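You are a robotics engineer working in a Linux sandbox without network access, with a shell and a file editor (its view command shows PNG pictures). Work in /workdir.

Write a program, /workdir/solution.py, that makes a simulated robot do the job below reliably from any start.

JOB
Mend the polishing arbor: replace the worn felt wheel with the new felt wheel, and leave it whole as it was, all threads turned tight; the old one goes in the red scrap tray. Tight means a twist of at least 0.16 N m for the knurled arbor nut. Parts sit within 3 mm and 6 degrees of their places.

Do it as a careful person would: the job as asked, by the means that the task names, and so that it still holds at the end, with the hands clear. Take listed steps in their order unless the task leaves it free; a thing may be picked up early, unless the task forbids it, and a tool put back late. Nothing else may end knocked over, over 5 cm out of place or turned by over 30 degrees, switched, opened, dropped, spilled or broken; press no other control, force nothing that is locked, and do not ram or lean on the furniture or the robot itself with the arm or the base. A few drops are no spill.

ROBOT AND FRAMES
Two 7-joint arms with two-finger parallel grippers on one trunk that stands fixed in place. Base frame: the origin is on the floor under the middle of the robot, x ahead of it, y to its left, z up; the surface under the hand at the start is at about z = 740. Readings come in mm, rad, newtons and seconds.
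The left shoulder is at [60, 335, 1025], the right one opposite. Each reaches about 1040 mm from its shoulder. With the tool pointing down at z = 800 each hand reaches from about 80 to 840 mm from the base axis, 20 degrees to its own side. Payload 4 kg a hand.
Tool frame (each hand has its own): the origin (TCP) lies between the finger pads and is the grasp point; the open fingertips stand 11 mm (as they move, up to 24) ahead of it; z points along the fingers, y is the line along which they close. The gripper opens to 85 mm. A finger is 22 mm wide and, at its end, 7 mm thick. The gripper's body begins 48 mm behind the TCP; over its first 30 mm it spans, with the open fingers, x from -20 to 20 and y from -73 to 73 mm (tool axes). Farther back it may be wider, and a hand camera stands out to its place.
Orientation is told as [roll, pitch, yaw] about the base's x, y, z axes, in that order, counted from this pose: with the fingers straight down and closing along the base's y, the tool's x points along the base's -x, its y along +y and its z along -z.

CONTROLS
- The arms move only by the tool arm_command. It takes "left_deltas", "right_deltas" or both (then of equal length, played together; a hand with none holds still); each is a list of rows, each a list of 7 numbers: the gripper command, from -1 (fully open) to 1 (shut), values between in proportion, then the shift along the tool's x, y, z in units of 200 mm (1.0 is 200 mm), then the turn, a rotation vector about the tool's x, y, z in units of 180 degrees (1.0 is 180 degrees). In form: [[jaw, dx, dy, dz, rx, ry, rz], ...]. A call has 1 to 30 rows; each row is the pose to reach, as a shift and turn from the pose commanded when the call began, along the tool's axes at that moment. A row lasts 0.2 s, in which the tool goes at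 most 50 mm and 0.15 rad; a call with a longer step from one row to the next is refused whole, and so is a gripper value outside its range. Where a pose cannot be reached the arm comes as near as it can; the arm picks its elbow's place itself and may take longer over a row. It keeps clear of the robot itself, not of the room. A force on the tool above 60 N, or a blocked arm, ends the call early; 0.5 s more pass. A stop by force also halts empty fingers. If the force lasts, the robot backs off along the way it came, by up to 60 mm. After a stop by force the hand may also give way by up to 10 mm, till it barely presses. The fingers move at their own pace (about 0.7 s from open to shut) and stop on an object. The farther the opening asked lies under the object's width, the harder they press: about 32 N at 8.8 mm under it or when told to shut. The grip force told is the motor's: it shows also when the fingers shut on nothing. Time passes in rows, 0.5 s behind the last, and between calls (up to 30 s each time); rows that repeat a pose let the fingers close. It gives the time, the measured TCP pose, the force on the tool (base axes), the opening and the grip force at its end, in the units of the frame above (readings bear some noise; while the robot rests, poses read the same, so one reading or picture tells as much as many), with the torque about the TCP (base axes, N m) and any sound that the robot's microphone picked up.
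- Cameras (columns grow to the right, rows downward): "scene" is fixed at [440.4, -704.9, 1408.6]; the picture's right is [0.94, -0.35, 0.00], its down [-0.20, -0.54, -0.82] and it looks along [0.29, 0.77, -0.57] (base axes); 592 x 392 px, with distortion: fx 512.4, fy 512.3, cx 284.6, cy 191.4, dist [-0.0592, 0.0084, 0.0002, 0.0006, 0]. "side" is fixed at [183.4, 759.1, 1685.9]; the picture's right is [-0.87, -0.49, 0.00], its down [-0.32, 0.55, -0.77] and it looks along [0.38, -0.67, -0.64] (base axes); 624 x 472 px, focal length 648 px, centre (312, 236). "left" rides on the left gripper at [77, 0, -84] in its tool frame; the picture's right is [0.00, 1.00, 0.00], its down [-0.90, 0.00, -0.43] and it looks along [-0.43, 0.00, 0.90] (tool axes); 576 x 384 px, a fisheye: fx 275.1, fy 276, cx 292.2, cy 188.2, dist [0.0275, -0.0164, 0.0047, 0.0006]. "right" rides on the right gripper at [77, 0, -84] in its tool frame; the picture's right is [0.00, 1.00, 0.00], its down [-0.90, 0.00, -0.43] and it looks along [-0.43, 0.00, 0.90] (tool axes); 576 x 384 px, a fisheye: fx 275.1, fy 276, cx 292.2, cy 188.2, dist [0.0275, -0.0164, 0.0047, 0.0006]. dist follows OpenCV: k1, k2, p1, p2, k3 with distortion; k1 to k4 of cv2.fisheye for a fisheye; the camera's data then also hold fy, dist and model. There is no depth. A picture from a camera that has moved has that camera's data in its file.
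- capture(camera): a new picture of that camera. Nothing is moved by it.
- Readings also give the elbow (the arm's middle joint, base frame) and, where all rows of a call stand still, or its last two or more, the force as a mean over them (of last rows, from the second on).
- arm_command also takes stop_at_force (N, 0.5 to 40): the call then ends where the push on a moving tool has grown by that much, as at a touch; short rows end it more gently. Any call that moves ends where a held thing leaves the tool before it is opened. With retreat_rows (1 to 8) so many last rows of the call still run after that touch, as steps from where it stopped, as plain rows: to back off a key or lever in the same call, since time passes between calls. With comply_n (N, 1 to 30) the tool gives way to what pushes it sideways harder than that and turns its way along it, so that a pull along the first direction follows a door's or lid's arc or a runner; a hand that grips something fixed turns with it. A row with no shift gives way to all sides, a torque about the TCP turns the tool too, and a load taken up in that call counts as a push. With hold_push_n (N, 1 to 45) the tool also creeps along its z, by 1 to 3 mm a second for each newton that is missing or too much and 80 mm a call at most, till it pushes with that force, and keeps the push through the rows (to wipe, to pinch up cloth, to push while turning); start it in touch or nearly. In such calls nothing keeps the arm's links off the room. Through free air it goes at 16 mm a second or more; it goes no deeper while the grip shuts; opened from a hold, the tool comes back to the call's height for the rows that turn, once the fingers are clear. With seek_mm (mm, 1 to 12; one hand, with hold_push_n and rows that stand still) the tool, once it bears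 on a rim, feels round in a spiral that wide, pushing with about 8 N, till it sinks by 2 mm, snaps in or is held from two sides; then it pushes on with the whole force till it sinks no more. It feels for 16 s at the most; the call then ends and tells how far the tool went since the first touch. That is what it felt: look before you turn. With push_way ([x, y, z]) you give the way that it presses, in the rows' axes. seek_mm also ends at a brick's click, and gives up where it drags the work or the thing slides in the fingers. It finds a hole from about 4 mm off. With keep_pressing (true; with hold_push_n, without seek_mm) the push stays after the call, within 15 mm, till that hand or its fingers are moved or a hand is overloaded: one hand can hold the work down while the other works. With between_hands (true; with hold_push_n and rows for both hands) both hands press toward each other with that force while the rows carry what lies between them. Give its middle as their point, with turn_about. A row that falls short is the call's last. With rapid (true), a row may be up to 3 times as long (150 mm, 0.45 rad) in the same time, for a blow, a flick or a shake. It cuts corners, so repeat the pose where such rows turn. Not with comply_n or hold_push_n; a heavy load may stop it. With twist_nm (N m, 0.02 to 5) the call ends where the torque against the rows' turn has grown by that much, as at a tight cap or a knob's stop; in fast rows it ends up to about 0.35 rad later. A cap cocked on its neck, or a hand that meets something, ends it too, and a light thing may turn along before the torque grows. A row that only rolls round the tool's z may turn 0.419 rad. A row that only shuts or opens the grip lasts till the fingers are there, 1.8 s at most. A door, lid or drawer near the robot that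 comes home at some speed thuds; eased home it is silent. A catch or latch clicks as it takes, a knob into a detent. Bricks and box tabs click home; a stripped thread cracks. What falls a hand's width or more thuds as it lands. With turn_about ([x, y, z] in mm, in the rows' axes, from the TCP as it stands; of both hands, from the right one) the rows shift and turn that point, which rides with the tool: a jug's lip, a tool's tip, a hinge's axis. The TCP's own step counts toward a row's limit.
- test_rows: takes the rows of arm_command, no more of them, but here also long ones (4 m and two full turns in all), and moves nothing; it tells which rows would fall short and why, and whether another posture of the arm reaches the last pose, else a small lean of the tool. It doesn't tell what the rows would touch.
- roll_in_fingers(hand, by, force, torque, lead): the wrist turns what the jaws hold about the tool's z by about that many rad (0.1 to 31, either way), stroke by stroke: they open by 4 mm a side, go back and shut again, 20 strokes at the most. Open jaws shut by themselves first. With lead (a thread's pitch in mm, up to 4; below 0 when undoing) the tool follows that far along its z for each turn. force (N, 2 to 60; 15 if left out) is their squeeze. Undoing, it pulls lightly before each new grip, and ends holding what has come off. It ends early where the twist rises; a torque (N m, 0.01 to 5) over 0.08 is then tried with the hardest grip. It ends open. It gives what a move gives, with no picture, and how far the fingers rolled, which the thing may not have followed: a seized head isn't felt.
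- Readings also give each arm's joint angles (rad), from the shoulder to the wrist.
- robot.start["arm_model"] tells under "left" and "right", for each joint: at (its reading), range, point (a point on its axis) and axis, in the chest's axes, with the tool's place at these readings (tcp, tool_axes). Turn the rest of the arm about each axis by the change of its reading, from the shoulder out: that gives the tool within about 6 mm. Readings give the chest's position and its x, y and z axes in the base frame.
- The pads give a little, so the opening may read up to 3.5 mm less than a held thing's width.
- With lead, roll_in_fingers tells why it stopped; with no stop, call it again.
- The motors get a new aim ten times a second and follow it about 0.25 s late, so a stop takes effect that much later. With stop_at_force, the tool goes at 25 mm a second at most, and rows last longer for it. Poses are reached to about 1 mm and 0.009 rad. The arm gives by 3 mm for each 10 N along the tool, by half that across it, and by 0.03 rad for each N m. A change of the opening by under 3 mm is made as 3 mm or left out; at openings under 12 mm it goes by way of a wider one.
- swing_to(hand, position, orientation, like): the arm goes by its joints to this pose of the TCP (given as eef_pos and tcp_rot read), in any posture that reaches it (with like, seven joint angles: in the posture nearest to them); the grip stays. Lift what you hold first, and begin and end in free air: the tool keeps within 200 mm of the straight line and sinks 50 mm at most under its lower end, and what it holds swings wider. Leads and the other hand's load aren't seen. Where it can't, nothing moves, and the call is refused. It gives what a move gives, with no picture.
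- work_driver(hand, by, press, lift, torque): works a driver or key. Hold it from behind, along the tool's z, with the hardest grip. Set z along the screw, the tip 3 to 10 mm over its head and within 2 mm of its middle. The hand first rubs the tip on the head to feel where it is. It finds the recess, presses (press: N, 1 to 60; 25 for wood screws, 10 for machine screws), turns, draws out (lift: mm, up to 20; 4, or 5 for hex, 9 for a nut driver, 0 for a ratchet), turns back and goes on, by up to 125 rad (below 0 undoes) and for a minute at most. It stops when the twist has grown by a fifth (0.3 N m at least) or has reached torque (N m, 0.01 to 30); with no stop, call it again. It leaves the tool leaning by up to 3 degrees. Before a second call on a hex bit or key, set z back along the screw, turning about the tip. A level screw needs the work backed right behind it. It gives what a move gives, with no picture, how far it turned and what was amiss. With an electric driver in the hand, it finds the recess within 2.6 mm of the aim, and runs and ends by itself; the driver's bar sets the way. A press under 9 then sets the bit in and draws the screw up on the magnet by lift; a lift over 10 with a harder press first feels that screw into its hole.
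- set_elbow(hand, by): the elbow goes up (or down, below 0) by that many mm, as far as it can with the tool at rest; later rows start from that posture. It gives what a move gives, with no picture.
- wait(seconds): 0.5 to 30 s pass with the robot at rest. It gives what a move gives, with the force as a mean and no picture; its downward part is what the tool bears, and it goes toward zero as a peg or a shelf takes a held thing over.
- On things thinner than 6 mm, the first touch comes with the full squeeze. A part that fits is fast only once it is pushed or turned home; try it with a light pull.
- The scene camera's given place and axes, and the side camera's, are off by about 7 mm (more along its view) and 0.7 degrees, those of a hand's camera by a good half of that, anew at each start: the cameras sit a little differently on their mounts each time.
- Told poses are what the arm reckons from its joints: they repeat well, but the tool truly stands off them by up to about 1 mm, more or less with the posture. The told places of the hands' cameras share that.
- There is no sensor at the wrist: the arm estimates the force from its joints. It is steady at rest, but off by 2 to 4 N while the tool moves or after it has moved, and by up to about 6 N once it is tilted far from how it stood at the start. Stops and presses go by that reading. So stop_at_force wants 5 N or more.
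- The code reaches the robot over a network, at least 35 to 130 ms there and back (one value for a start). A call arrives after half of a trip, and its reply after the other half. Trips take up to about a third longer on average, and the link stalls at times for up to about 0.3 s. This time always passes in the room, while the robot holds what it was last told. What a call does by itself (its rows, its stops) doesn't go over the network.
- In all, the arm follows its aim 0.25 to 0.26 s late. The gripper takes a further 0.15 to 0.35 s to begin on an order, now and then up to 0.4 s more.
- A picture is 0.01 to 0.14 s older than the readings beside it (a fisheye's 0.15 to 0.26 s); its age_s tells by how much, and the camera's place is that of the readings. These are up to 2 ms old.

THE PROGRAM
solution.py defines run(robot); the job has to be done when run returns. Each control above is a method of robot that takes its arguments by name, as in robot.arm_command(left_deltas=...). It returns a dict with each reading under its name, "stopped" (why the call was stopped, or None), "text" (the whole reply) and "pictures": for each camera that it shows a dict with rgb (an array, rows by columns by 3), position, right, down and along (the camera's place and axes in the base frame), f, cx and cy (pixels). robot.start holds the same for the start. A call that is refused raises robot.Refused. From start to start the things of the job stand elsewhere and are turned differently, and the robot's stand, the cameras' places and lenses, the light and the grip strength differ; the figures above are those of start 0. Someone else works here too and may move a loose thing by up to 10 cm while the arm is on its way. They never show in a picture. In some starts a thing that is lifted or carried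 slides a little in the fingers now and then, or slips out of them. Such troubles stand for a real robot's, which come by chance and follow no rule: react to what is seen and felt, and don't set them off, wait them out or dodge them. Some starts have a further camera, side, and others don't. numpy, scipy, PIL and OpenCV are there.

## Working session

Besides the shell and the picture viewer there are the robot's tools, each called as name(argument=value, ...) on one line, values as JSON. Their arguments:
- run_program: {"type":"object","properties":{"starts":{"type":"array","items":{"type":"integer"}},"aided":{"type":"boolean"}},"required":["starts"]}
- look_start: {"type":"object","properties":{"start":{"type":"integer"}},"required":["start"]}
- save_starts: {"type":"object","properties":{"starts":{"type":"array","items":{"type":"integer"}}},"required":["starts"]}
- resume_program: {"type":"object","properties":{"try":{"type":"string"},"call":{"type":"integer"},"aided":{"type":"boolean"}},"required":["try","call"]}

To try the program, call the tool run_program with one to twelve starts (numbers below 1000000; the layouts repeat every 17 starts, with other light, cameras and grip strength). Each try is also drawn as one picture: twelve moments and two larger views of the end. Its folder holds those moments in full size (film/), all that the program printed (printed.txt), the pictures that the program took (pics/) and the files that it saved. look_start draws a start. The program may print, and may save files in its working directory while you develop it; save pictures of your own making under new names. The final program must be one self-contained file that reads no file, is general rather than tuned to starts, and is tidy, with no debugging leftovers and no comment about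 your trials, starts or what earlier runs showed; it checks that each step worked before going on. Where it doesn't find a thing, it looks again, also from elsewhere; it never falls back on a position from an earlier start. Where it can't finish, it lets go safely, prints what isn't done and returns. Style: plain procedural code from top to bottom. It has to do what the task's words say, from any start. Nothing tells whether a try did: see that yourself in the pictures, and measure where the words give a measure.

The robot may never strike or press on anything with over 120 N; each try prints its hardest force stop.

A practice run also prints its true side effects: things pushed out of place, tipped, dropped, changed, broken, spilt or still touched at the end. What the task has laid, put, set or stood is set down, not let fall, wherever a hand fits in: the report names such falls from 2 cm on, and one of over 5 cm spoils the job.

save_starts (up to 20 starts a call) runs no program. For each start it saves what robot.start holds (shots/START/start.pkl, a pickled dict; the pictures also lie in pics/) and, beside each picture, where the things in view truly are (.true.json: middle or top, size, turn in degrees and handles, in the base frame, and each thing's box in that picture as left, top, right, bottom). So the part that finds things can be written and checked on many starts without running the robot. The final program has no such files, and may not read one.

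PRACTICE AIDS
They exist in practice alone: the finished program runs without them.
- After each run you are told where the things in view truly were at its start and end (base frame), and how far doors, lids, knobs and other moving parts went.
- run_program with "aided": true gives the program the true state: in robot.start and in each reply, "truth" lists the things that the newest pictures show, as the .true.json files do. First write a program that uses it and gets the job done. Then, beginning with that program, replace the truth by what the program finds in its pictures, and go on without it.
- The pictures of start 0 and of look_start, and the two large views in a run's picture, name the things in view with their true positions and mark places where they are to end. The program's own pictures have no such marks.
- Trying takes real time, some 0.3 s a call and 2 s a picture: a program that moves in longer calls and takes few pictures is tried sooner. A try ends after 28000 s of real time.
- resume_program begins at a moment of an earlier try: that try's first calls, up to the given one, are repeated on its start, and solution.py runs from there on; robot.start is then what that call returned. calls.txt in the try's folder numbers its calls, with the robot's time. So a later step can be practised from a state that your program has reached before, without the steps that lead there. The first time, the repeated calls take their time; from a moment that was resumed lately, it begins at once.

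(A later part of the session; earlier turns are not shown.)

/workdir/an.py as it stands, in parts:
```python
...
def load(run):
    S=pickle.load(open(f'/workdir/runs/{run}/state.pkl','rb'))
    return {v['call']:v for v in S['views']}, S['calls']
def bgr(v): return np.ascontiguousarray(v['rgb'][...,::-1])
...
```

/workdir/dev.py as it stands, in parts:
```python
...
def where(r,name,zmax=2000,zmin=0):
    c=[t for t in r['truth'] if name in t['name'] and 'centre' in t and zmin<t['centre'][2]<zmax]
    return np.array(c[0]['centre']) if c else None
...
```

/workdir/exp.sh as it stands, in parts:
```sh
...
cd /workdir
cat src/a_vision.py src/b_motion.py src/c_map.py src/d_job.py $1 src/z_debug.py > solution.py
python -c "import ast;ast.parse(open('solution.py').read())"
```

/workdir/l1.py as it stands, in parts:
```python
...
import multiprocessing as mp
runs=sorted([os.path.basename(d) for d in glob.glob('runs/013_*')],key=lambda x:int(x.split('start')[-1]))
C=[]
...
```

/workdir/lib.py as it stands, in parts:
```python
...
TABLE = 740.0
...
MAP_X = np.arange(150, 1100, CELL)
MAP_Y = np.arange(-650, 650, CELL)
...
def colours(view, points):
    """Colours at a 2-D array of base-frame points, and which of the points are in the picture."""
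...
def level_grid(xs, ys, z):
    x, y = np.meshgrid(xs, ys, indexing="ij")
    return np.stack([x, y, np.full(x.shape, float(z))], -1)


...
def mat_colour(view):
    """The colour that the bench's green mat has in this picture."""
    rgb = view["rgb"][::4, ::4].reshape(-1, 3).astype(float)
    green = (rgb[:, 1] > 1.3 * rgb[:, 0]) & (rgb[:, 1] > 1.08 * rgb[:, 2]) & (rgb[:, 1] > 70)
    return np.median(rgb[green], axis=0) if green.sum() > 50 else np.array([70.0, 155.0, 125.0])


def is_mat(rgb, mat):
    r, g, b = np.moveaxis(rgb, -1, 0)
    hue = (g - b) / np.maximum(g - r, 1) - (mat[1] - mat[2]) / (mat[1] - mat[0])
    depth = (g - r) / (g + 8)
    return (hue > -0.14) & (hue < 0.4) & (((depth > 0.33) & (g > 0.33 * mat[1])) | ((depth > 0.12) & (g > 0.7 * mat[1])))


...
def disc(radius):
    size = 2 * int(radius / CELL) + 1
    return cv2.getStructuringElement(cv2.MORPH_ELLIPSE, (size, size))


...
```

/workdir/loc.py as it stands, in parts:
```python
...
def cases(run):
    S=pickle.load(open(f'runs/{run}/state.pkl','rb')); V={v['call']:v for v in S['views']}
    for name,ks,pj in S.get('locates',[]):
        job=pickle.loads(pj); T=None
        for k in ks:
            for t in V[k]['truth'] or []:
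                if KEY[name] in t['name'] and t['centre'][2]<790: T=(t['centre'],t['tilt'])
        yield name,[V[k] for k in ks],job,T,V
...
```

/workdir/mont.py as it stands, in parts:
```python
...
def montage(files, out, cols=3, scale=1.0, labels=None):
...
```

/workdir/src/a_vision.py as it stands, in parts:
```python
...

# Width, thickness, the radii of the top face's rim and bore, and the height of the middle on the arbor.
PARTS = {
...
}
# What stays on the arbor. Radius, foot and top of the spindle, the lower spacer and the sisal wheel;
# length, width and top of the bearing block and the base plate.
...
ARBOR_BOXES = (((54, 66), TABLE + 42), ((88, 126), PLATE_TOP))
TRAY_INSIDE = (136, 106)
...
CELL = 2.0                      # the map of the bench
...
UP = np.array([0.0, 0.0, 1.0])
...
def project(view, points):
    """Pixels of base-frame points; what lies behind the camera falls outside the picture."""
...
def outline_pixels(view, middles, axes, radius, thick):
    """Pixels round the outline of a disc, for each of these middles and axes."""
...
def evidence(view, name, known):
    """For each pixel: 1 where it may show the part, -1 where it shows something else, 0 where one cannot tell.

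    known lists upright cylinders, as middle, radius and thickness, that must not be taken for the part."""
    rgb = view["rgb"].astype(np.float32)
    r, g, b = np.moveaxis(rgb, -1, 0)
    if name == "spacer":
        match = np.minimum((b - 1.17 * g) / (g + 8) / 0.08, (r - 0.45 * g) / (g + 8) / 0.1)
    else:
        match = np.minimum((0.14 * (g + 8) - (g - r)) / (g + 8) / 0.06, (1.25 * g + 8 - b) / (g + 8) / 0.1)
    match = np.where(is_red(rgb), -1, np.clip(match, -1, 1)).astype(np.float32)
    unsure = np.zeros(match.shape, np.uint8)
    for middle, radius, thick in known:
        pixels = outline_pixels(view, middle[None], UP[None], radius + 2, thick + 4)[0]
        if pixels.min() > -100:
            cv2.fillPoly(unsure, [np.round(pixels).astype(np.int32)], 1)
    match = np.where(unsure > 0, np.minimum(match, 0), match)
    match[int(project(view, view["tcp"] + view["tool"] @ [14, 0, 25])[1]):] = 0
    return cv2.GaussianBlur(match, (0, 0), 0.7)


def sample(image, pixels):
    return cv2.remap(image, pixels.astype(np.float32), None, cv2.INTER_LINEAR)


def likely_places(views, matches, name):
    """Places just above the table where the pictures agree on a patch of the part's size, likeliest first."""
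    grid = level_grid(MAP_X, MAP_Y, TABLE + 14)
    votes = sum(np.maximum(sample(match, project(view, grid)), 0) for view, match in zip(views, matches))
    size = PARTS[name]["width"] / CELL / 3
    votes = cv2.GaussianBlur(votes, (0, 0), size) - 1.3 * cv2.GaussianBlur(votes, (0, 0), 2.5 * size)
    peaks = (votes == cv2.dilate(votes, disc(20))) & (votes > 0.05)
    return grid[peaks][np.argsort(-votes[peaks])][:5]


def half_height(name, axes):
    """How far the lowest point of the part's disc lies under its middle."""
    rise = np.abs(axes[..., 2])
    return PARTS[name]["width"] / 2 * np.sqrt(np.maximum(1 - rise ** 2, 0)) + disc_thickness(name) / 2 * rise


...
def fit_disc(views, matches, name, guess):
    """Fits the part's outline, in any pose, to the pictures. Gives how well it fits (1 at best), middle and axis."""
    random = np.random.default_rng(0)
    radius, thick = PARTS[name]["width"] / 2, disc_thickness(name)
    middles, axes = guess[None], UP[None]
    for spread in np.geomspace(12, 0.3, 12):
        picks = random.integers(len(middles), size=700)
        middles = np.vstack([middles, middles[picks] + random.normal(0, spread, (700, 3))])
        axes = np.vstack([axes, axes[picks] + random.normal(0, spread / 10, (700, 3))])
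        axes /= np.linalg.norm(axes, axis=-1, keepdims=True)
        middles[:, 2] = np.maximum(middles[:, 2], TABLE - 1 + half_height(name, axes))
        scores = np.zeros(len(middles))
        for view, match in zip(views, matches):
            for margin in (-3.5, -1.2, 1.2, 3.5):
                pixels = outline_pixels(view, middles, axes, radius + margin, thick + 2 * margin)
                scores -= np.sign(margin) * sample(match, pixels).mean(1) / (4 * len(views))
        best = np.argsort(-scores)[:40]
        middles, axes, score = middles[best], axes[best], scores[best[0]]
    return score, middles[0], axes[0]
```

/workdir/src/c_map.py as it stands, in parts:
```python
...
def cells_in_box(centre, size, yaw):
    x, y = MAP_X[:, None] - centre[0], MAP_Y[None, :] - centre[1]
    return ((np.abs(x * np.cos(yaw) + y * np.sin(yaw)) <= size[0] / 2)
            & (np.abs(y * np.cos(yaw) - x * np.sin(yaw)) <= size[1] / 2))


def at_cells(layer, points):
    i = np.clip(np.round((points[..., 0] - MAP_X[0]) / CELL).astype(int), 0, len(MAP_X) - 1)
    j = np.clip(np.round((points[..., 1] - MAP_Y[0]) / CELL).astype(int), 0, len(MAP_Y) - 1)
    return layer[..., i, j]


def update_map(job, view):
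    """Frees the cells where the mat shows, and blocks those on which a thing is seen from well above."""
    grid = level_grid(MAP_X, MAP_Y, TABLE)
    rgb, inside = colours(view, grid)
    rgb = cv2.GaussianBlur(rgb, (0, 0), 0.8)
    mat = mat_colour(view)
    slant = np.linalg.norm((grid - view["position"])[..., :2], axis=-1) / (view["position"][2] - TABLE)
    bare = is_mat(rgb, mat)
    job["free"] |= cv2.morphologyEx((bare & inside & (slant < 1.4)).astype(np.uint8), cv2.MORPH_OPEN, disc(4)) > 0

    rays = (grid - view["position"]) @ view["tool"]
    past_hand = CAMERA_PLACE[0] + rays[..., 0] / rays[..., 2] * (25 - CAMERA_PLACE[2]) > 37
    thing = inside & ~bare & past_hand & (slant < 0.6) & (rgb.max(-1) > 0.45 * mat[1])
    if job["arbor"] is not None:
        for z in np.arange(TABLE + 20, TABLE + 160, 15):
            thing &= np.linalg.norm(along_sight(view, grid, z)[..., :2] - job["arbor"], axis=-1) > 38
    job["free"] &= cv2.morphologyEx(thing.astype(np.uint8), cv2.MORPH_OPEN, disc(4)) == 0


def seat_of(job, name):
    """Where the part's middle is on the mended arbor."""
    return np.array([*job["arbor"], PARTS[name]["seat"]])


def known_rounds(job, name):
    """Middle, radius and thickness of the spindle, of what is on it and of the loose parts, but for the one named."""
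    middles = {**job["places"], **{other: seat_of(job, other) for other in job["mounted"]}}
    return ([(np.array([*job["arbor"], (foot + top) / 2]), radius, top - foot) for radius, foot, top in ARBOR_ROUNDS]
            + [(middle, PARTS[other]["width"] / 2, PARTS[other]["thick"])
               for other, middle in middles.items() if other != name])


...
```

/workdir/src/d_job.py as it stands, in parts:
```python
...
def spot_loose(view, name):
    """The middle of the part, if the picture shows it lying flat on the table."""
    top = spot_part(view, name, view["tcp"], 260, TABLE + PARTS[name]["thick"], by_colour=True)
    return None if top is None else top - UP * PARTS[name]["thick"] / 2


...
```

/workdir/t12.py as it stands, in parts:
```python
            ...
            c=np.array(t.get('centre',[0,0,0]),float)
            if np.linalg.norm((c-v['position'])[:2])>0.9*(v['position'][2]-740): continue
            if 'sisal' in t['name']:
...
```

```bash
cd /workdir && python drops.py 013 900
```

```text
013_start0 [700, -100] DROP:nut#81 set_down=F DROP:cotton#117 set_down=F DROP:spacer#136 set_down=F |worn @-101,138,747/t0 p @37,249,751/t0 |new  |spac DROP:spacer#254 p @39,131,755/t90 p LAY#277 L(0.47 -150,251,758/t41) grip=F p p LAY#324 L(0.30 -150,250,767/t68) grip=F p grip=F p LAY#362 L(0.30 -150,255,763/t63) grip=F p grip=F p LAY#408 L(0.46 -149,255,758/t45) grip=F p p LAY#452 L(0.46 -147,259,758/t43) grip=F p Stopped: the spacer does not go on the arbor. Not done: fit 
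013_start1 [600, -100] SLIP#98 set_down=F DROP:worn#146 set_down=F |worn @-5,-81,753/t166 LAY#157 L(0.57 -4,-80,755/t21) p p @-208,-149,747/t180 |new  DROP:new#255 p L(0.42 40,250,752/t14) LAY#282 L(0.24 -110,49,769/t79) grip=F p L(0.41 39,-85,768/t88) LAY#326 L(0.53 39,-85,768/t88) roll p DROP:new#384 p |spac |cott |flan DROP:flange#485 p |nut p p p The arbor is mended and the worn wheel is in the scrap tray.
013_start2 [650, -100] DROP:cotton#107 set_down=F DROP:spacer#127 set_down=F DROP:worn#147 set_down=F |worn @-14,-94,752/t169 @-14,-95,752/t169 DROP:worn#176 set_down=F @-27,-83,768/t90 p L(0.34 -22,-82,770/t85) LAY#206 L(0.48 -25,-82,770/t88) DROP:worn#234 set_down=F p @-51,-83,757/t180 LAY#241 L(0.78 -51,-82,758/t16) p p @-179,185,747/t180 DROP:worn#313 p @-79,211,747/t180 @39,249,751/t180 |new  |spac DROP:spacer#383 p @-188,210,755/t90 L(0.43 -185,210,755/t83) LAY#410 L(0.47 -186,210,755/t87) roll p @-180,186,745/t0 |cott LAY#481 L(0.70 -56,77,753/t14) p @-133,-53,747/t0 @-133,-54,747/t0 |flan @-7,-137,745/t0 |nut @-117,42,749/t0 SLIP#575 p @-117,42,748/t0 @-117,41,749/t0 The arbor is mended and the worn wheel is in the scrap tray.
013_start3 [700, -100] DROP:nut#89 set_down=F DROP:flange#107 set_down=F DROP:worn#158 set_down=F |worn @-62,47,753/t167 LAY#169 L(0.54 -60,45,753/t8) p p @-145,120,747/t180 @37,249,751/t180 |new  DROP:new#267 p @136,89,747/t0 |spac @-22,-150,745/t0 DROP:spacer#322 p @-112,140,745/t0 |cott DROP:cotton#369 p @-95,-30,768/t90 L(0.55 -94,-30,767/t89) LAY#395 L(0.65 -94,-30,768/t89) roll p @-150,-70,747/t0 |flan LAY#463 L(0.63 -61,0,751/t24) grip=F p LAY#491 L(0.59 5,-70,755/t39) SLIP#516 p @17,-125,760/t90 LAY#524 L(0.36 21,-123,759/t74) DROP:flange#549 set_down=F p @-27,-132,744/t0 @-27,-132,745/t0 |nut p LAY#590 L(0.70 -61,-1,748/t0) roll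 roll p @-119,-38,748/t0 @-119,-38,749/t0 The arbor is mended and the worn wheel is in the scrap tray.
013_start4 [650, -150] DROP:spacer#123 set_down=F DROP:worn#141 set_down=F |worn @-52,135,759/t26 p LAY#186 L(0.40 -46,135,764/t49) Stopped: there is no room to put the worn wheel down. Not do
013_start5 [550, 0] DROP:nut#75 set_down=F DROP:spacer#130 set_down=F |worn Stopped: the left arm cannot get to where it is needed. Not 
013_start6 [650, -150] DROP:nut#80 set_down=F DROP:flange#98 set_down=F DROP:cotton#116 set_down=F DROP:spacer#136 set_down=F |worn p p |new  DROP:new#226 p p DROP:new#262 p DROP:new#290 p LAY#304 L(0.65 -36,62,757/t8) p |spac L(0.33 -84,370,759/t29) LAY#373 L(0.47 -92,382,754/t47) grip=F p LAY#403 L(0.45 -90,375,754/t53) grip=F p p LAY#434 L(0.44 -90,377,754/t45) grip=F p p LAY#469 L(0.46 -91,385,756/t66) SLIP#490 grip=F p p p p p p Stopped: the spacer does not go on the arbor. Not done: fit 
013_start7 [700, -100] DROP:nut#82 set_down=F DROP:spacer#130 set_down=F DROP:worn#152 set_down=F |worn @-120,-103,747/t180 @-197,-71,747/t180 p p |new  DROP:new#246 p LAY#256 L(0.64 17,-74,754/t16) p |spac DROP:spacer#324 p Stopped: the spacer is nowhere to be seen. Not done: fit the
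013_start8 [700, -150] DROP:nut#87 set_down=F DROP:cotton#122 set_down=F DROP:worn#158 set_down=F |worn p @-78,-19,747/t180 DROP:worn#215 set_down=F @-118,106,754/t165 p p LAY#229 L(0.44 -116,106,754/t16) p @-215,90,747/t180 DROP:worn#273 p @-141,118,747/t180 @38,249,751/t180 |new  |spac DROP:spacer#348 p @-227,-8,755/t90 p L(0.48 -227,-8,755/t89) LAY#389 L(0.62 -227,-8,755/t89) roll p @-198,-4,745/t180 DROP:spacer#454 p @-25,-93,745/t180 @-24,-93,745/t180 |cott |flan @-86,-187,745/t0 |nut p LAY#557 L(0.19 -123,692,755/t44) grip=F p L(0.19 -268,787,767/t63) LAY#603 L(0.41 -315,778,788/t71) grip=F p L(0.33 -285,785,774/t68) LAY#643 L(0.40 -230,793,757/t68) grip=F p L(0.32 -280,789,765/t67) LAY#685 L(0.40 -252,790,763/t65) grip=F p L(0.32 -290,779,784/t67) LAY#726 L(0.41 -354,786,772/t67) grip=F p L(0.31 -277,790,760/t65) LAY#769 L(0.41 -395,777,789/t65) grip=F p L(0.35 -544,594,756/t50) LAY#809 L(0.39 -546,594, Stopped: the right arm cannot get to where it is needed. Not
013_start12 [650, -100] DROP:spacer#119 set_down=F DROP:worn#138 set_down=F |worn @-831,-10,53/t0 @-831,-9,53/t0 @-831,-10,53/t0 @-831,-9,53/t0 @-831,-10,53/t0 L(0.15 -59,682,762/t40) LAY#169 L(0.46 -86,131,748/t8) DROP:worn#195 set_down=F p p @-831,-9,53/t0 @-831,-10,53/t0 Stopped: the worn wheel is nowhere to be seen. Not done: put
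013_start13 [650, 0] DROP:flange#109 set_down=F DROP:spacer#139 set_down=F |worn @-180,87,747/t0 p @39,250,751/t0 |new  |spac DROP:spacer#251 p @-238,-71,745/t180 @-237,-71,745/t180 p @-116,-73,745/t180 DROP:spacer#301 p @-84,-59,745/t180 @-84,-60,745/t180 DROP:spacer#327 p @185,115,755/t90 L(0.16 67,375,758/t83) LAY#354 L(0.29 60,389,767/t84) grip=F p Stopped: the left arm cannot get to where it is needed. Not 
013_start15 [700, -50] DROP:worn#149 set_down=F |worn @-82,-9,756/t20 p p LAY#189 L(0.44 -82,-9,757/t25) DROP:worn#216 set_down=F p @-191,43,747/t180 p LAY#227 L(0.54 -192,42,747/t0) p @-247,56,747/t180 p LAY#265 L(0.63 -248,54,746/t0) p @-212,138,747/t180 @-212,139,747/t180 |new  |spac |cott DROP:cotton#377 p |flan DROP:flange#426 p LAY#434 L(0.58 -55,-68,750/t23) SLIP#455 grip=F p LAY#462 L(0.59 -50,-67,752/t27) grip=F p LAY#496 L(0.59 -51,-64,751/t24) SLIP#517 grip=F p LAY#524 L(0.59 -49,-57,754/t36) p |nut DROP:nut#591 p DROP:nut#621 p p LAY#641 L(0.33 -140,4,752/t30) p p LAY#677 L(0.70 -149,20,749/t14) p LAY#711 L(0.71 -150,25,749/t14) p LAY#740 L(0.69 -150,24,749/t18) p LAY#775 L(0.69 -149,24,749/t14) p LAY#808 L(0.69 -148,22,748/t14) SLIP#826 set_down=F p LAY#830 L(0.69 -155,8,748/t14) p LAY#866 L(0.69 -150,6,748/t14) Stopped: the nut does not go on the arbor. Not done: fit the
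```

```bash
cd /workdir && cat mont.py && cat > l2.py <<'EOF'
from loc import *
C=pickle.load(open('v/cases.pkl','rb'))
def get(r,i): return [c for c in C if c[0]=='013_start%d'%r and c[1]==i][0]
if __name__=='__main__':
    r,i=int(sys.argv[1]),int(sys.argv[2])
    c=get(r,i); ims=[bgr(v) for v in c[3]]
    while len(ims)%3: ims.append(ims[0]*0)
    cv2.imwrite('v/m.png',np.vstack([np.hstack(ims[k:k+3]) for k in range(0,len(ims),3)]))
EOF
python l2.py 13 0
```

```text
import sys, cv2, numpy as np
def montage(files, out, cols=3, scale=1.0, labels=None):
    ims=[cv2.imread(f) if isinstance(f,str) else f for f in files]
    h=max(i.shape[0] for i in ims); w=max(i.shape[1] for i in ims)
    rows=(len(ims)+cols-1)//cols
    M=np.zeros((rows*h,cols*w,3),np.uint8)
    for k,i in enumerate(ims):
        i=i.copy()
        if labels: cv2.putText(i,str(labels[k]),(5,20),0,0.6,(0,255,255),2)
        M[k//cols*h:k//cols*h+i.shape[0],k%cols*w:k%cols*w+i.shape[1]]=i
    if scale!=1: M=cv2.resize(M,None,fx=scale,fy=scale,interpolation=cv2.INTER_AREA if scale<1 else cv2.INTER_CUBIC)
    cv2.imwrite(out,M)
```

View /workdir/v/m.png

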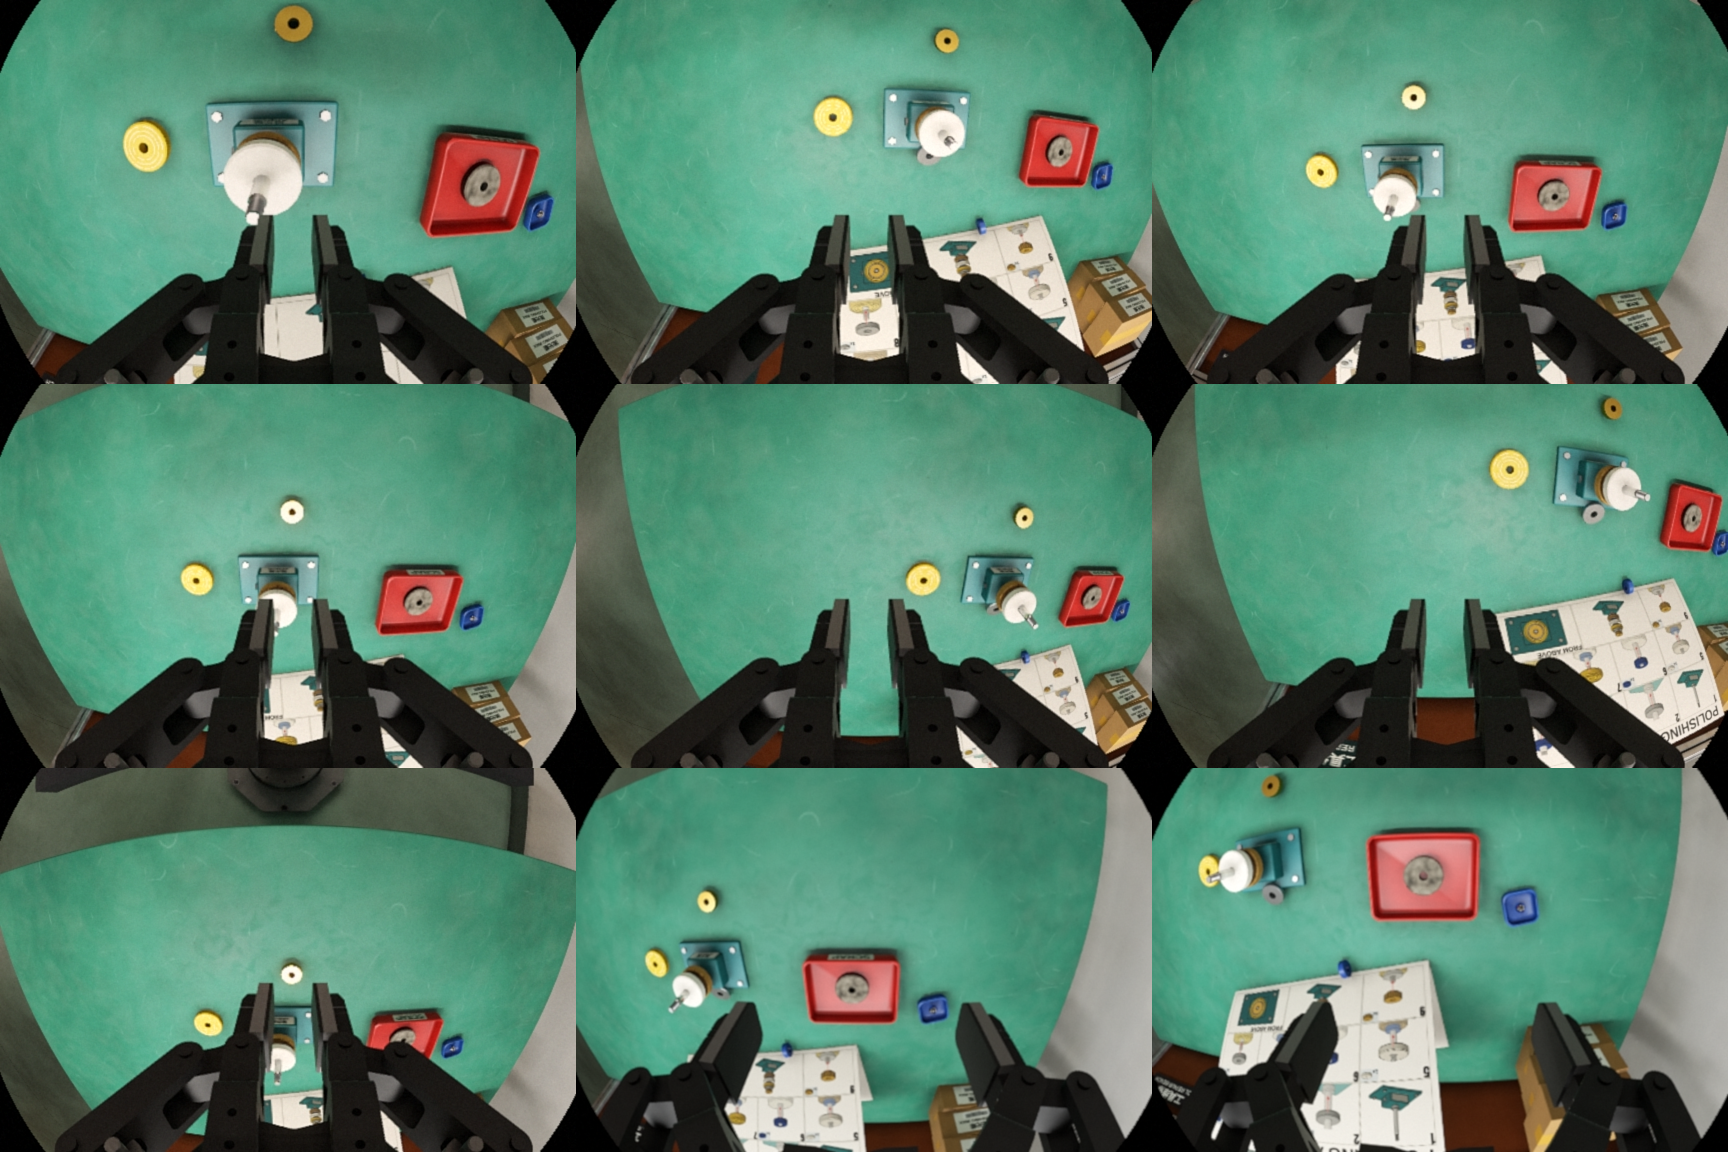

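```bash
cd /workdir && cp -r src old/src_013 && cat > l3.py <<'EOF'
from loc import *
# rebuild cases with "bare" and the best truth known
C=[]
runs=sorted([os.path.basename(d) for d in glob.glob('runs/013_*')],key=lambda x:int(x.split('start')[-1]))
for r in runs:
    S=pickle.load(open(f'runs/{r}/state.pkl','rb')); views=S['views']
    if not S.get('locates'): continue
    bare={}; acc=np.zeros((len(MAP_X),len(MAP_Y)),bool); last=max(max(l[1]) for l in S['locates'])
    for v in views:
        if v['call']>last: break
        j={'free':np.zeros_like(acc),'arbor':None}
        grid = level_grid(MAP_X, MAP_Y, TABLE)
        rgb, inside = colours(v, grid); rgb = cv2.GaussianBlur(rgb, (0, 0), 0.8)
        slant = np.linalg.norm((grid - v["position"])[..., :2], axis=-1) / (v["position"][2] - TABLE)
        acc=acc|(cv2.morphologyEx((is_mat(rgb,mat_colour(v)) & inside & (slant < 1.4)).astype(np.uint8), cv2.MORPH_OPEN, disc(4)) > 0)
        bare[v['call']]=acc
    for i,(name,vs,job,T,V) in enumerate(cases(r)):
        if r=='013_start8' and i>5: break
        job['bare']=bare[vs[-1]['call']]
        C.append((r,i,name,vs,job,T))
pickle.dump(C,open('v/cases.pkl','wb'))
ims=[]
for r in runs:
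    cs=[c for c in C if c[0]==r]
    if cs: ims.append(np.repeat((cs[0][4]['bare']*255).astype(np.uint8)[::-1,::-1,None],3,2))
montage(ims,'v/m.png',cols=4,scale=0.6)
EOF
python l3.py
```

```text
(no output)
```

View /workdir/v/m.png

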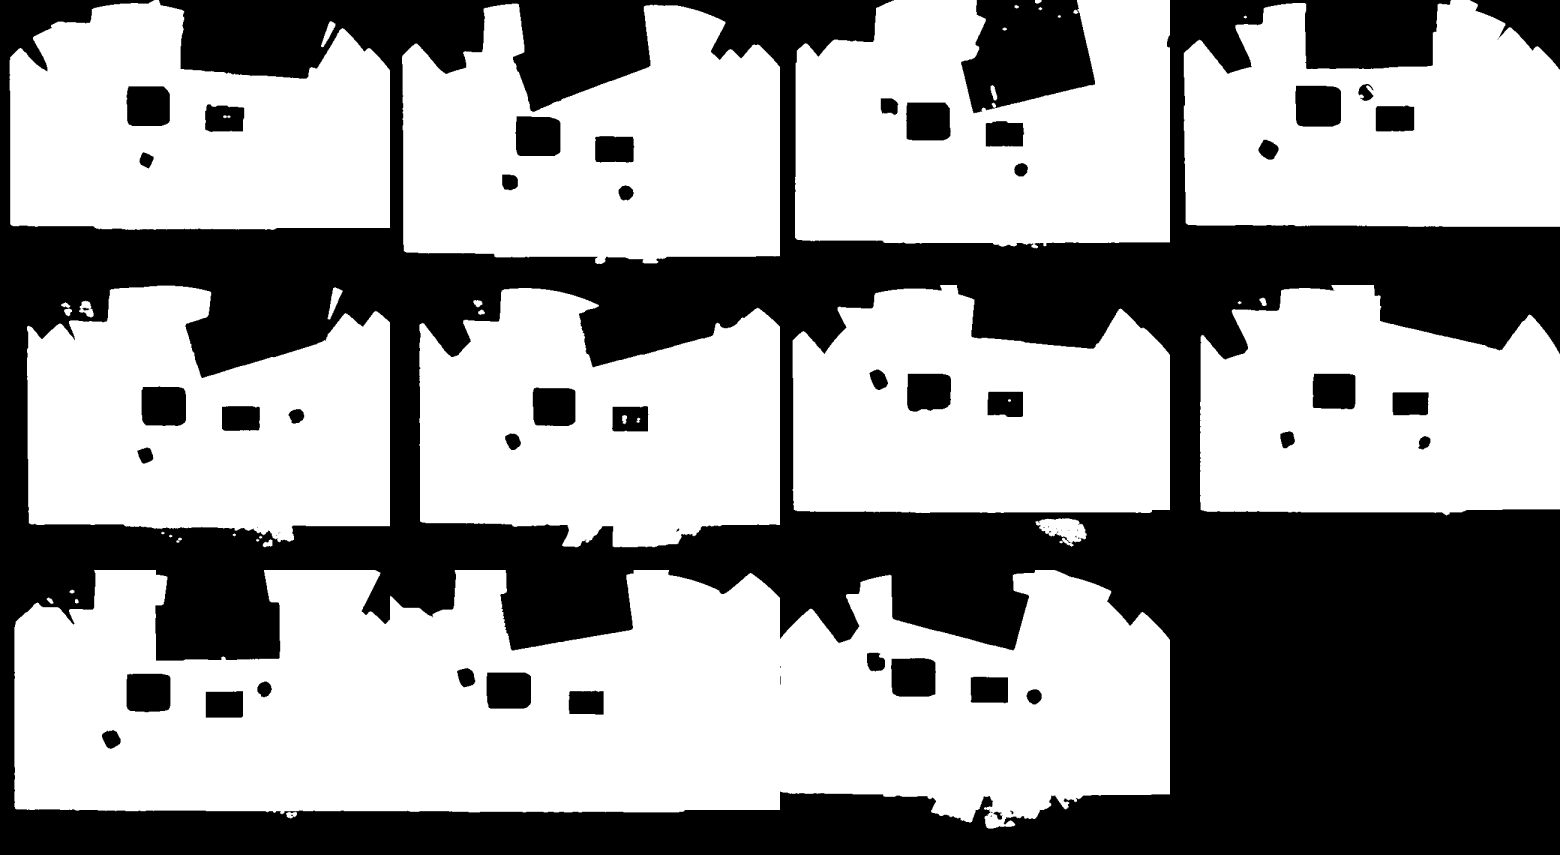

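```bash
cd /workdir && python - <<'EOF'
import re
p='src/a_vision.py'; s=open(p).read()
old=s[s.index('# Width, thickness, the radii'):s.index('# What stays on the arbor.')]
new='''# Width, thickness, the radii of the top face's rim and bore, the height of the middle on the arbor,
# and the ranges of red over green and of blue over green in the part's colour.
PARTS = {
    "nut": dict(width=34, thick=17, rings=(16.6, 5.25), seat=TABLE + 139.5, tint=((0.85, 1.5), (0.1, 1.1))),
    "flange": dict(width=40, thick=9, rings=(19.1, 6.0), seat=TABLE + 125.5, tint=((0.8, 1.2), (0.82, 1.2))),
    "cotton wheel": dict(width=56, thick=14, rings=(26.3, 6.0), seat=TABLE + 114, tint=((0.85, 1.3), (0.1, 0.8))),
    "spacer": dict(width=30, thick=10, rings=(14.4, 6.0), seat=TABLE + 102, tint=((0.35, 1.1), (1.15, 3.5))),
    "worn wheel": dict(width=56, thick=14, rings=(26.3, 6.0), seat=TABLE + 90, tint=((0.83, 1.25), (0.72, 1.1))),
    "new wheel": dict(width=56, thick=14, rings=(26.3, 6.0), seat=TABLE + 90, tint=((0.8, 1.2), (0.78, 1.15))),
}
'''
s=s.replace(old,new)
old=s[s.index('    rgb = view["rgb"].astype(np.float32)\n    r, g, b = np.moveaxis(rgb, -1, 0)\n    if name == "spacer"'):s.index('def sample(')]
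new='''    rgb = view["rgb"].astype(np.float32)
    ratios = (rgb[..., ::2] + 3) / (rgb[..., 1:2] + 3)
    low, high = np.transpose(PARTS[name]["tint"])
    match = np.clip(np.minimum(ratios - low, high - ratios).min(-1) / 0.08, -1, 1)
    match *= np.clip(rgb.max(-1) / mat_colour(view)[1] / 0.12 - 2, 0, 1)
    unsure = np.zeros(match.shape, np.uint8)
    for middle, radius, thick in known:
        pixels = outline_pixels(view, middle[None], UP[None], radius + 2, thick + 4)[0]
        if pixels.min() > -100:
            cv2.fillPoly(unsure, [np.round(pixels).astype(np.int32)], 1)
    return cv2.GaussianBlur(np.where(unsure > 0, np.minimum(match, 0), match).astype(np.float32), (0, 0), 0.7)


'''
s=s.replace(old,new)
old=s[s.index('def likely_places('):s.index('def half_height(')]
new='''def likely_places(views, matches, name, cells):
    """Places just above these cells where the pictures agree on a patch of the part's size, likeliest first."""
    grid = level_grid(MAP_X, MAP_Y, TABLE + 14)
    votes = sum(np.maximum(sample(match, project(view, grid)), 0) for view, match in zip(views, matches))
    size = PARTS[name]["width"] / CELL / 3
    votes = cv2.GaussianBlur(votes, (0, 0), size) - 1.3 * cv2.GaussianBlur(votes, (0, 0), 2.5 * size)
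    votes[~cells] = 0
    peaks = (votes == cv2.dilate(votes, disc(20))) & (votes > 0.02)
    return grid[peaks][np.argsort(-votes[peaks])][:5]


'''
s=s.replace(old,new)
old=s[s.index('        scores = np.zeros(len(middles))'):s.index('        best = np.argsort(-scores)[:40]')]
new='''        scores = np.zeros(len(middles))
        for view, match in zip(views, matches):
            for margin in (-3.5, -1.2, 1.2, 3.5):
                seen = sample(match, outline_pixels(view, middles, axes, radius + margin, thick + 2 * margin))
                scores += (seen if margin < 0 else -np.maximum(seen, 0)).mean(1) / (2 * len(views))
'''
s=s.replace(old,new)
open(p,'w').write(s)

p='src/c_map.py'; s=open(p).read()
old='''    job["free"] |= cv2.morphologyEx((bare & inside & (slant < 1.4)).astype(np.uint8), cv2.MORPH_OPEN, disc(4)) > 0
'''
new='''    free = cv2.morphologyEx((bare & inside & (slant < 1.4)).astype(np.uint8), cv2.MORPH_OPEN, disc(4)) > 0
    job["free"] |= free
    job["once free"] |= free
'''
assert old in s; s=s.replace(old,new)
old='def seat_of('
new='''def landing_cells(job):
    """Where the middle of a part can have got to: not where another thing has stood all along."""
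    cells = job["once free"] | cells_in_box(job["arbor"], np.add(ARBOR_BOXES[1][0], 30), 0)
    if job["tray"] is not None:
        cells |= cells_in_box(job["tray"], np.add(TRAY_INSIDE, 40), job["tray yaw"])
    return cv2.erode(cells.astype(np.uint8), disc(4), borderValue=0) > 0


def seat_of('''
s=s.replace(old,new)
open(p,'w').write(s)
EOF
cat > l4.py <<'EOF'
from loc import *
import multiprocessing as mp
C=pickle.load(open('v/cases.pkl','rb'))
def one(c):
    r,i,name,views,job,T=c
    job['once free']=job['bare']
    t0=time.time()
    for other in set(job["places"]) - {name} - set(job["mounted"]):
        seen = [middle for middle in (spot_loose(view, other) for view in views[:3]) if middle is not None]
        if seen: job["places"][other] = seen[0]
    known = known_rounds(job, name) + [(np.array([*job["arbor"], TABLE + 26]), 34, 26)]
    matches = [evidence(view, name, known) for view in views]
    cells=landing_cells(job)
    fits = [fit_disc(views, matches, name, guess) for guess in likely_places(views, matches, name, cells)]
    fits.sort(key=lambda f:-f[0])
    s='%s %2d %-12s n%d T%s | '%(r[9:],i,name,len(views),None if T is None else (np.round(T[0]).astype(int).tolist(),T[1]))
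    for f in fits[:3]:
        s+='%.2f %s t%d%s; '%(f[0],f[1].round().astype(int).tolist(),np.degrees(np.arccos(abs(f[2][2]))),'' if at_cells(cells,f[1]) else ' X')
    return s+' %.0fs'%(time.time()-t0),fits
if __name__=='__main__':
    sel=[c for c in C if not (c[0]=='013_start0' and c[1]>1) and not (c[0]=='013_start15' and c[1] in (9,10,11,12,13)) and not (c[0]=='013_start6' and c[1]>3)]
    with mp.Pool(2) as P:
        R=[]
        for s,f in P.imap(one,sel): print(s,flush=True); R.append(f)
    pickle.dump({(c[0],c[1]):f for c,f in zip(sel,R)},open('v/fits.pkl','wb'))
EOF
OMP_NUM_THREADS=1 OPENBLAS_NUM_THREADS=1 python l4.py
```

```text
0  0 spacer       n5 T([739, 31, 755], 90) | 0.51 [551, 150, 754] t34 X; 0.47 [584, 158, 757] t36 X; 0.38 [739, 30, 756] t89;  3s
0  1 spacer       n5 T([739, 31, 755], 90) | 0.44 [582, 152, 764] t51 X; 0.43 [584, 154, 762] t52 X; 0.38 [740, 30, 756] t89;  3s
1  0 worn wheel   n5 T([595, -181, 753], 166) | 0.63 [596, -181, 757] t24; 0.53 [766, 32, 764] t45; 0.36 [877, -200, 767] t65 X;  4s
1  1 new wheel    n9 TNone | 0.51 [642, -184, 768] t86; 0.40 [640, 149, 756] t22; 0.30 [752, 108, 768] t84 X;  6s
1  2 new wheel    n5 TNone | 0.39 [730, 142, 768] t70; 0.36 [799, -50, 767] t58; 0.36 [776, 585, 765] t44;  4s
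1  3 new wheel    n9 TNone | 0.61 [639, -185, 769] t87; 0.35 [639, 149, 757] t23; 0.34 [806, -73, 767] t58;  6s
1  4 new wheel    n5 TNone | 0.69 [640, -186, 768] t88; 0.39 [743, 149, 769] t73 X; 0.31 [865, -204, 777] t74;  4s
2  0 worn wheel   n9 T([623, -183, 768], 90) | 0.33 [817, -382, 779] t66 X; 0.33 [817, -382, 779] t66 X; 0.32 [780, -249, 781] t72 X;  6s
2  1 worn wheel   n5 T([623, -183, 768], 90) | 0.38 [821, -387, 771] t66 X; 0.38 [821, -387, 771] t67 X; 0.28 [736, -61, 770] t47 X;  4s
2  2 worn wheel   n5 T([599, -183, 757], 180) | 0.71 [599, -184, 757] t18; 0.42 [786, -244, 767] t66 X; 0.33 [731, -16, 770] t49 X;  4s
2  3 spacer       n9 T([462, 110, 755], 90) | 0.55 [464, 111, 756] t83; 0.47 [731, 295, 758] t30 X; -0.24 [878, 12, 810] t85 X;  5s
2  4 spacer       n5 T([462, 110, 755], 90) | 0.56 [463, 111, 756] t88; 0.29 [746, 268, 754] t57 X; 0.29 [746, 268, 754] t56 X;  3s
2  5 cotton wheel n5 T([593, -22, 753], 13) | 0.93 [593, -22, 753] t15; 0.17 [987, 381, 769] t84 X; 0.02 [1102, -522, 768] t86 X;  3s
3  0 worn wheel   n5 T([638, -53, 753], 167) | 0.65 [641, -55, 750] t9; 0.48 [854, 49, 763] t41; 0.27 [877, 168, 768] t52 X;  4s
3  1 cotton wheel n9 T([605, -130, 768], 90) | 0.66 [606, -130, 768] t87; 0.17 [1010, 349, 785] t86; 0.17 [1011, 350, 784] t86;  5s
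3  2 cotton wheel n5 T([605, -130, 768], 90) | 0.82 [606, -130, 768] t88; 0.35 [1015, 355, 776] t89 X; 0.35 [1019, 360, 774] t89 X;  3s
3  3 flange       n5 T([705, -169, 753], 27) | 0.66 [706, -171, 755] t40; 0.55 [873, 174, 763] t56 X; 0.55 [872, 174, 763] t56 X;  3s
3  4 flange       n5 T([705, -169, 753], 27) | 0.66 [706, -171, 756] t41; 0.56 [863, 18, 758] t53; 0.43 [865, -193, 757] t47;  3s
3  5 flange       n5 T([717, -225, 760], 90) | 0.68 [863, 15, 758] t54; 0.65 [863, 8, 758] t53; 0.43 [874, 177, 761] t51 X;  3s
3  6 nut          n5 T([638, -100, 748], 180) | 0.85 [639, -101, 750] t17; 0.45 [865, 25, 756] t50; 0.41 [866, -107, 753] t34;  3s
4  0 worn wheel   n5 T([598, -15, 759], 26) | 0.45 [603, -14, 765] t48; 0.35 [788, -67, 766] t53; 0.35 [862, 542, 761] t33;  4s
6  0 new wheel    n5 TNone | 0.88 [613, -88, 757] t8; 0.30 [944, -407, 778] t66 X; 0.30 [988, 401, 770] t69 X;  4s
6  1 spacer       n9 TNone | 0.48 [557, 241, 759] t30 X; 0.48 [557, 241, 759] t31 X; 0.48 [557, 241, 759] t30 X;  4s
6  2 spacer       n5 TNone | 0.50 [557, 240, 756] t35 X; 0.50 [557, 239, 757] t35 X;  2s
6  3 spacer       n5 TNone | 0.51 [559, 236, 755] t64 X;  2s
7  0 new wheel    n5 TNone | 0.83 [718, -175, 755] t16; 0.37 [898, -382, 767] t59 X; 0.34 [922, -1, 777] t68 X;  4s
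7  1 spacer       n9 TNone | 0.48 [759, 320, 754] t30 X;  2s
8  0 worn wheel   n5 T([582, -44, 754], 165) | 0.37 [891, -453, 768] t72 X; 0.37 [891, -453, 768] t72 X; 0.35 [938, -89, 765] t33;  4s
8  1 spacer       n9 T([473, -158, 755], 90) | 0.56 [472, -158, 756] t86; 0.38 [583, 231, 758] t62 X;  3s
8  2 spacer       n5 T([473, -158, 755], 90) | 0.69 [471, -158, 756] t88; 0.46 [589, 237, 751] t33 X; 0.44 [572, 265, 757] t36 X;  3s
8  3 nut          n5 T([-3792, -2181, 17], 90) | 0.58 [889, -356, 753] t33; 0.45 [906, -309, 752] t26; 0.44 [872, -427, 754] t39;  3s
8  4 nut          n9 T([-3792, -2181, 17], 90) | 0.52 [919, -249, 753] t34; 0.44 [1022, 437, 756] t42 X; 0.44 [1023, 437, 755] t41 X;  5s
8  5 nut          n5 T([-3792, -2181, 17], 90) | 0.63 [921, -209, 757] t29; 0.58 [1004, 309, 767] t61; 0.57 [988, 437, 786] t89;  3s
12  0 worn wheel   n9 T([-181, -110, 53], 0) | 0.37 [788, 2, 767] t60; 0.34 [804, 103, 770] t73 X; 0.33 [822, -271, 782] t73 X;  6s
12  1 worn wheel   n5 T([-181, -110, 53], 0) | 0.47 [778, 22, 764] t44; 0.35 [812, -129, 758] t18 X; 0.30 [805, 109, 753] t15 X;  4s
12  2 worn wheel   n9 T([-181, -110, 53], 0) | 0.37 [788, -5, 766] t52; 0.36 [812, -270, 770] t68 X; 0.36 [813, -270, 769] t68 X;  6s
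13  0 spacer       n9 T([835, 115, 755], 90) | 0.51 [722, 403, 757] t38 X; 0.50 [750, 384, 754] t43 X; 0.18 [835, 116, 758] t89;  5s
13  1 spacer       n5 T([835, 115, 755], 90) | 0.56 [835, 114, 757] t74; 0.41 [738, 408, 760] t54 X; 0.40 [738, 408, 760] t54 X;  3s
15  0 worn wheel   n5 T([618, -59, 756], 20) | 0.37 [616, -60, 761] t35; 0.26 [842, -125, 768] t84 X; 0.24 [853, 25, 766] t58;  4s
15  1 worn wheel   n5 T([509, -7, 747], 180) | 0.32 [846, 615, 759] t28; 0.26 [507, -8, 746] t0; 0.26 [845, 42, 762] t35;  4s
15  2 worn wheel   n5 T([453, 6, 747], 180) | 0.35 [452, 5, 746] t0; 0.32 [846, 29, 763] t43; 0.32 [776, 626, 765] t48;  4s
15  3 flange       n5 TNone | 0.69 [644, -119, 752] t23; 0.32 [856, 1, 758] t52; 0.24 [868, 639, 758] t47;  3s
15  4 flange       n5 TNone | 0.72 [649, -118, 752] t27; 0.37 [854, -3, 757] t47; 0.34 [940, 260, 759] t65 X;  3s
15  5 flange       n5 TNone | 0.71 [649, -115, 752] t28; 0.38 [853, -5, 757] t49; 0.33 [940, 259, 759] t64 X;  3s
15  6 flange       n5 TNone | 0.67 [651, -107, 753] t30; 0.42 [963, 251, 813] t62 X; 0.33 [856, 1, 757] t49;  3s
15  7 nut          n5 TNone | 0.61 [893, 100, 757] t62 X; 0.56 [840, -120, 757] t61 X; 0.42 [871, 6, 757] t62 X;  3s
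15  8 nut          n5 TNone | 0.84 [550, -30, 750] t17; 0.38 [880, 66, 754] t37; 0.30 [1015, 392, 757] t43 X;  3s
15 14 nut          n5 TNone | 0.85 [550, -43, 749] t15; 0.36 [878, 61, 755] t36; 0.32 [839, -125, 759] t61;  3s
```

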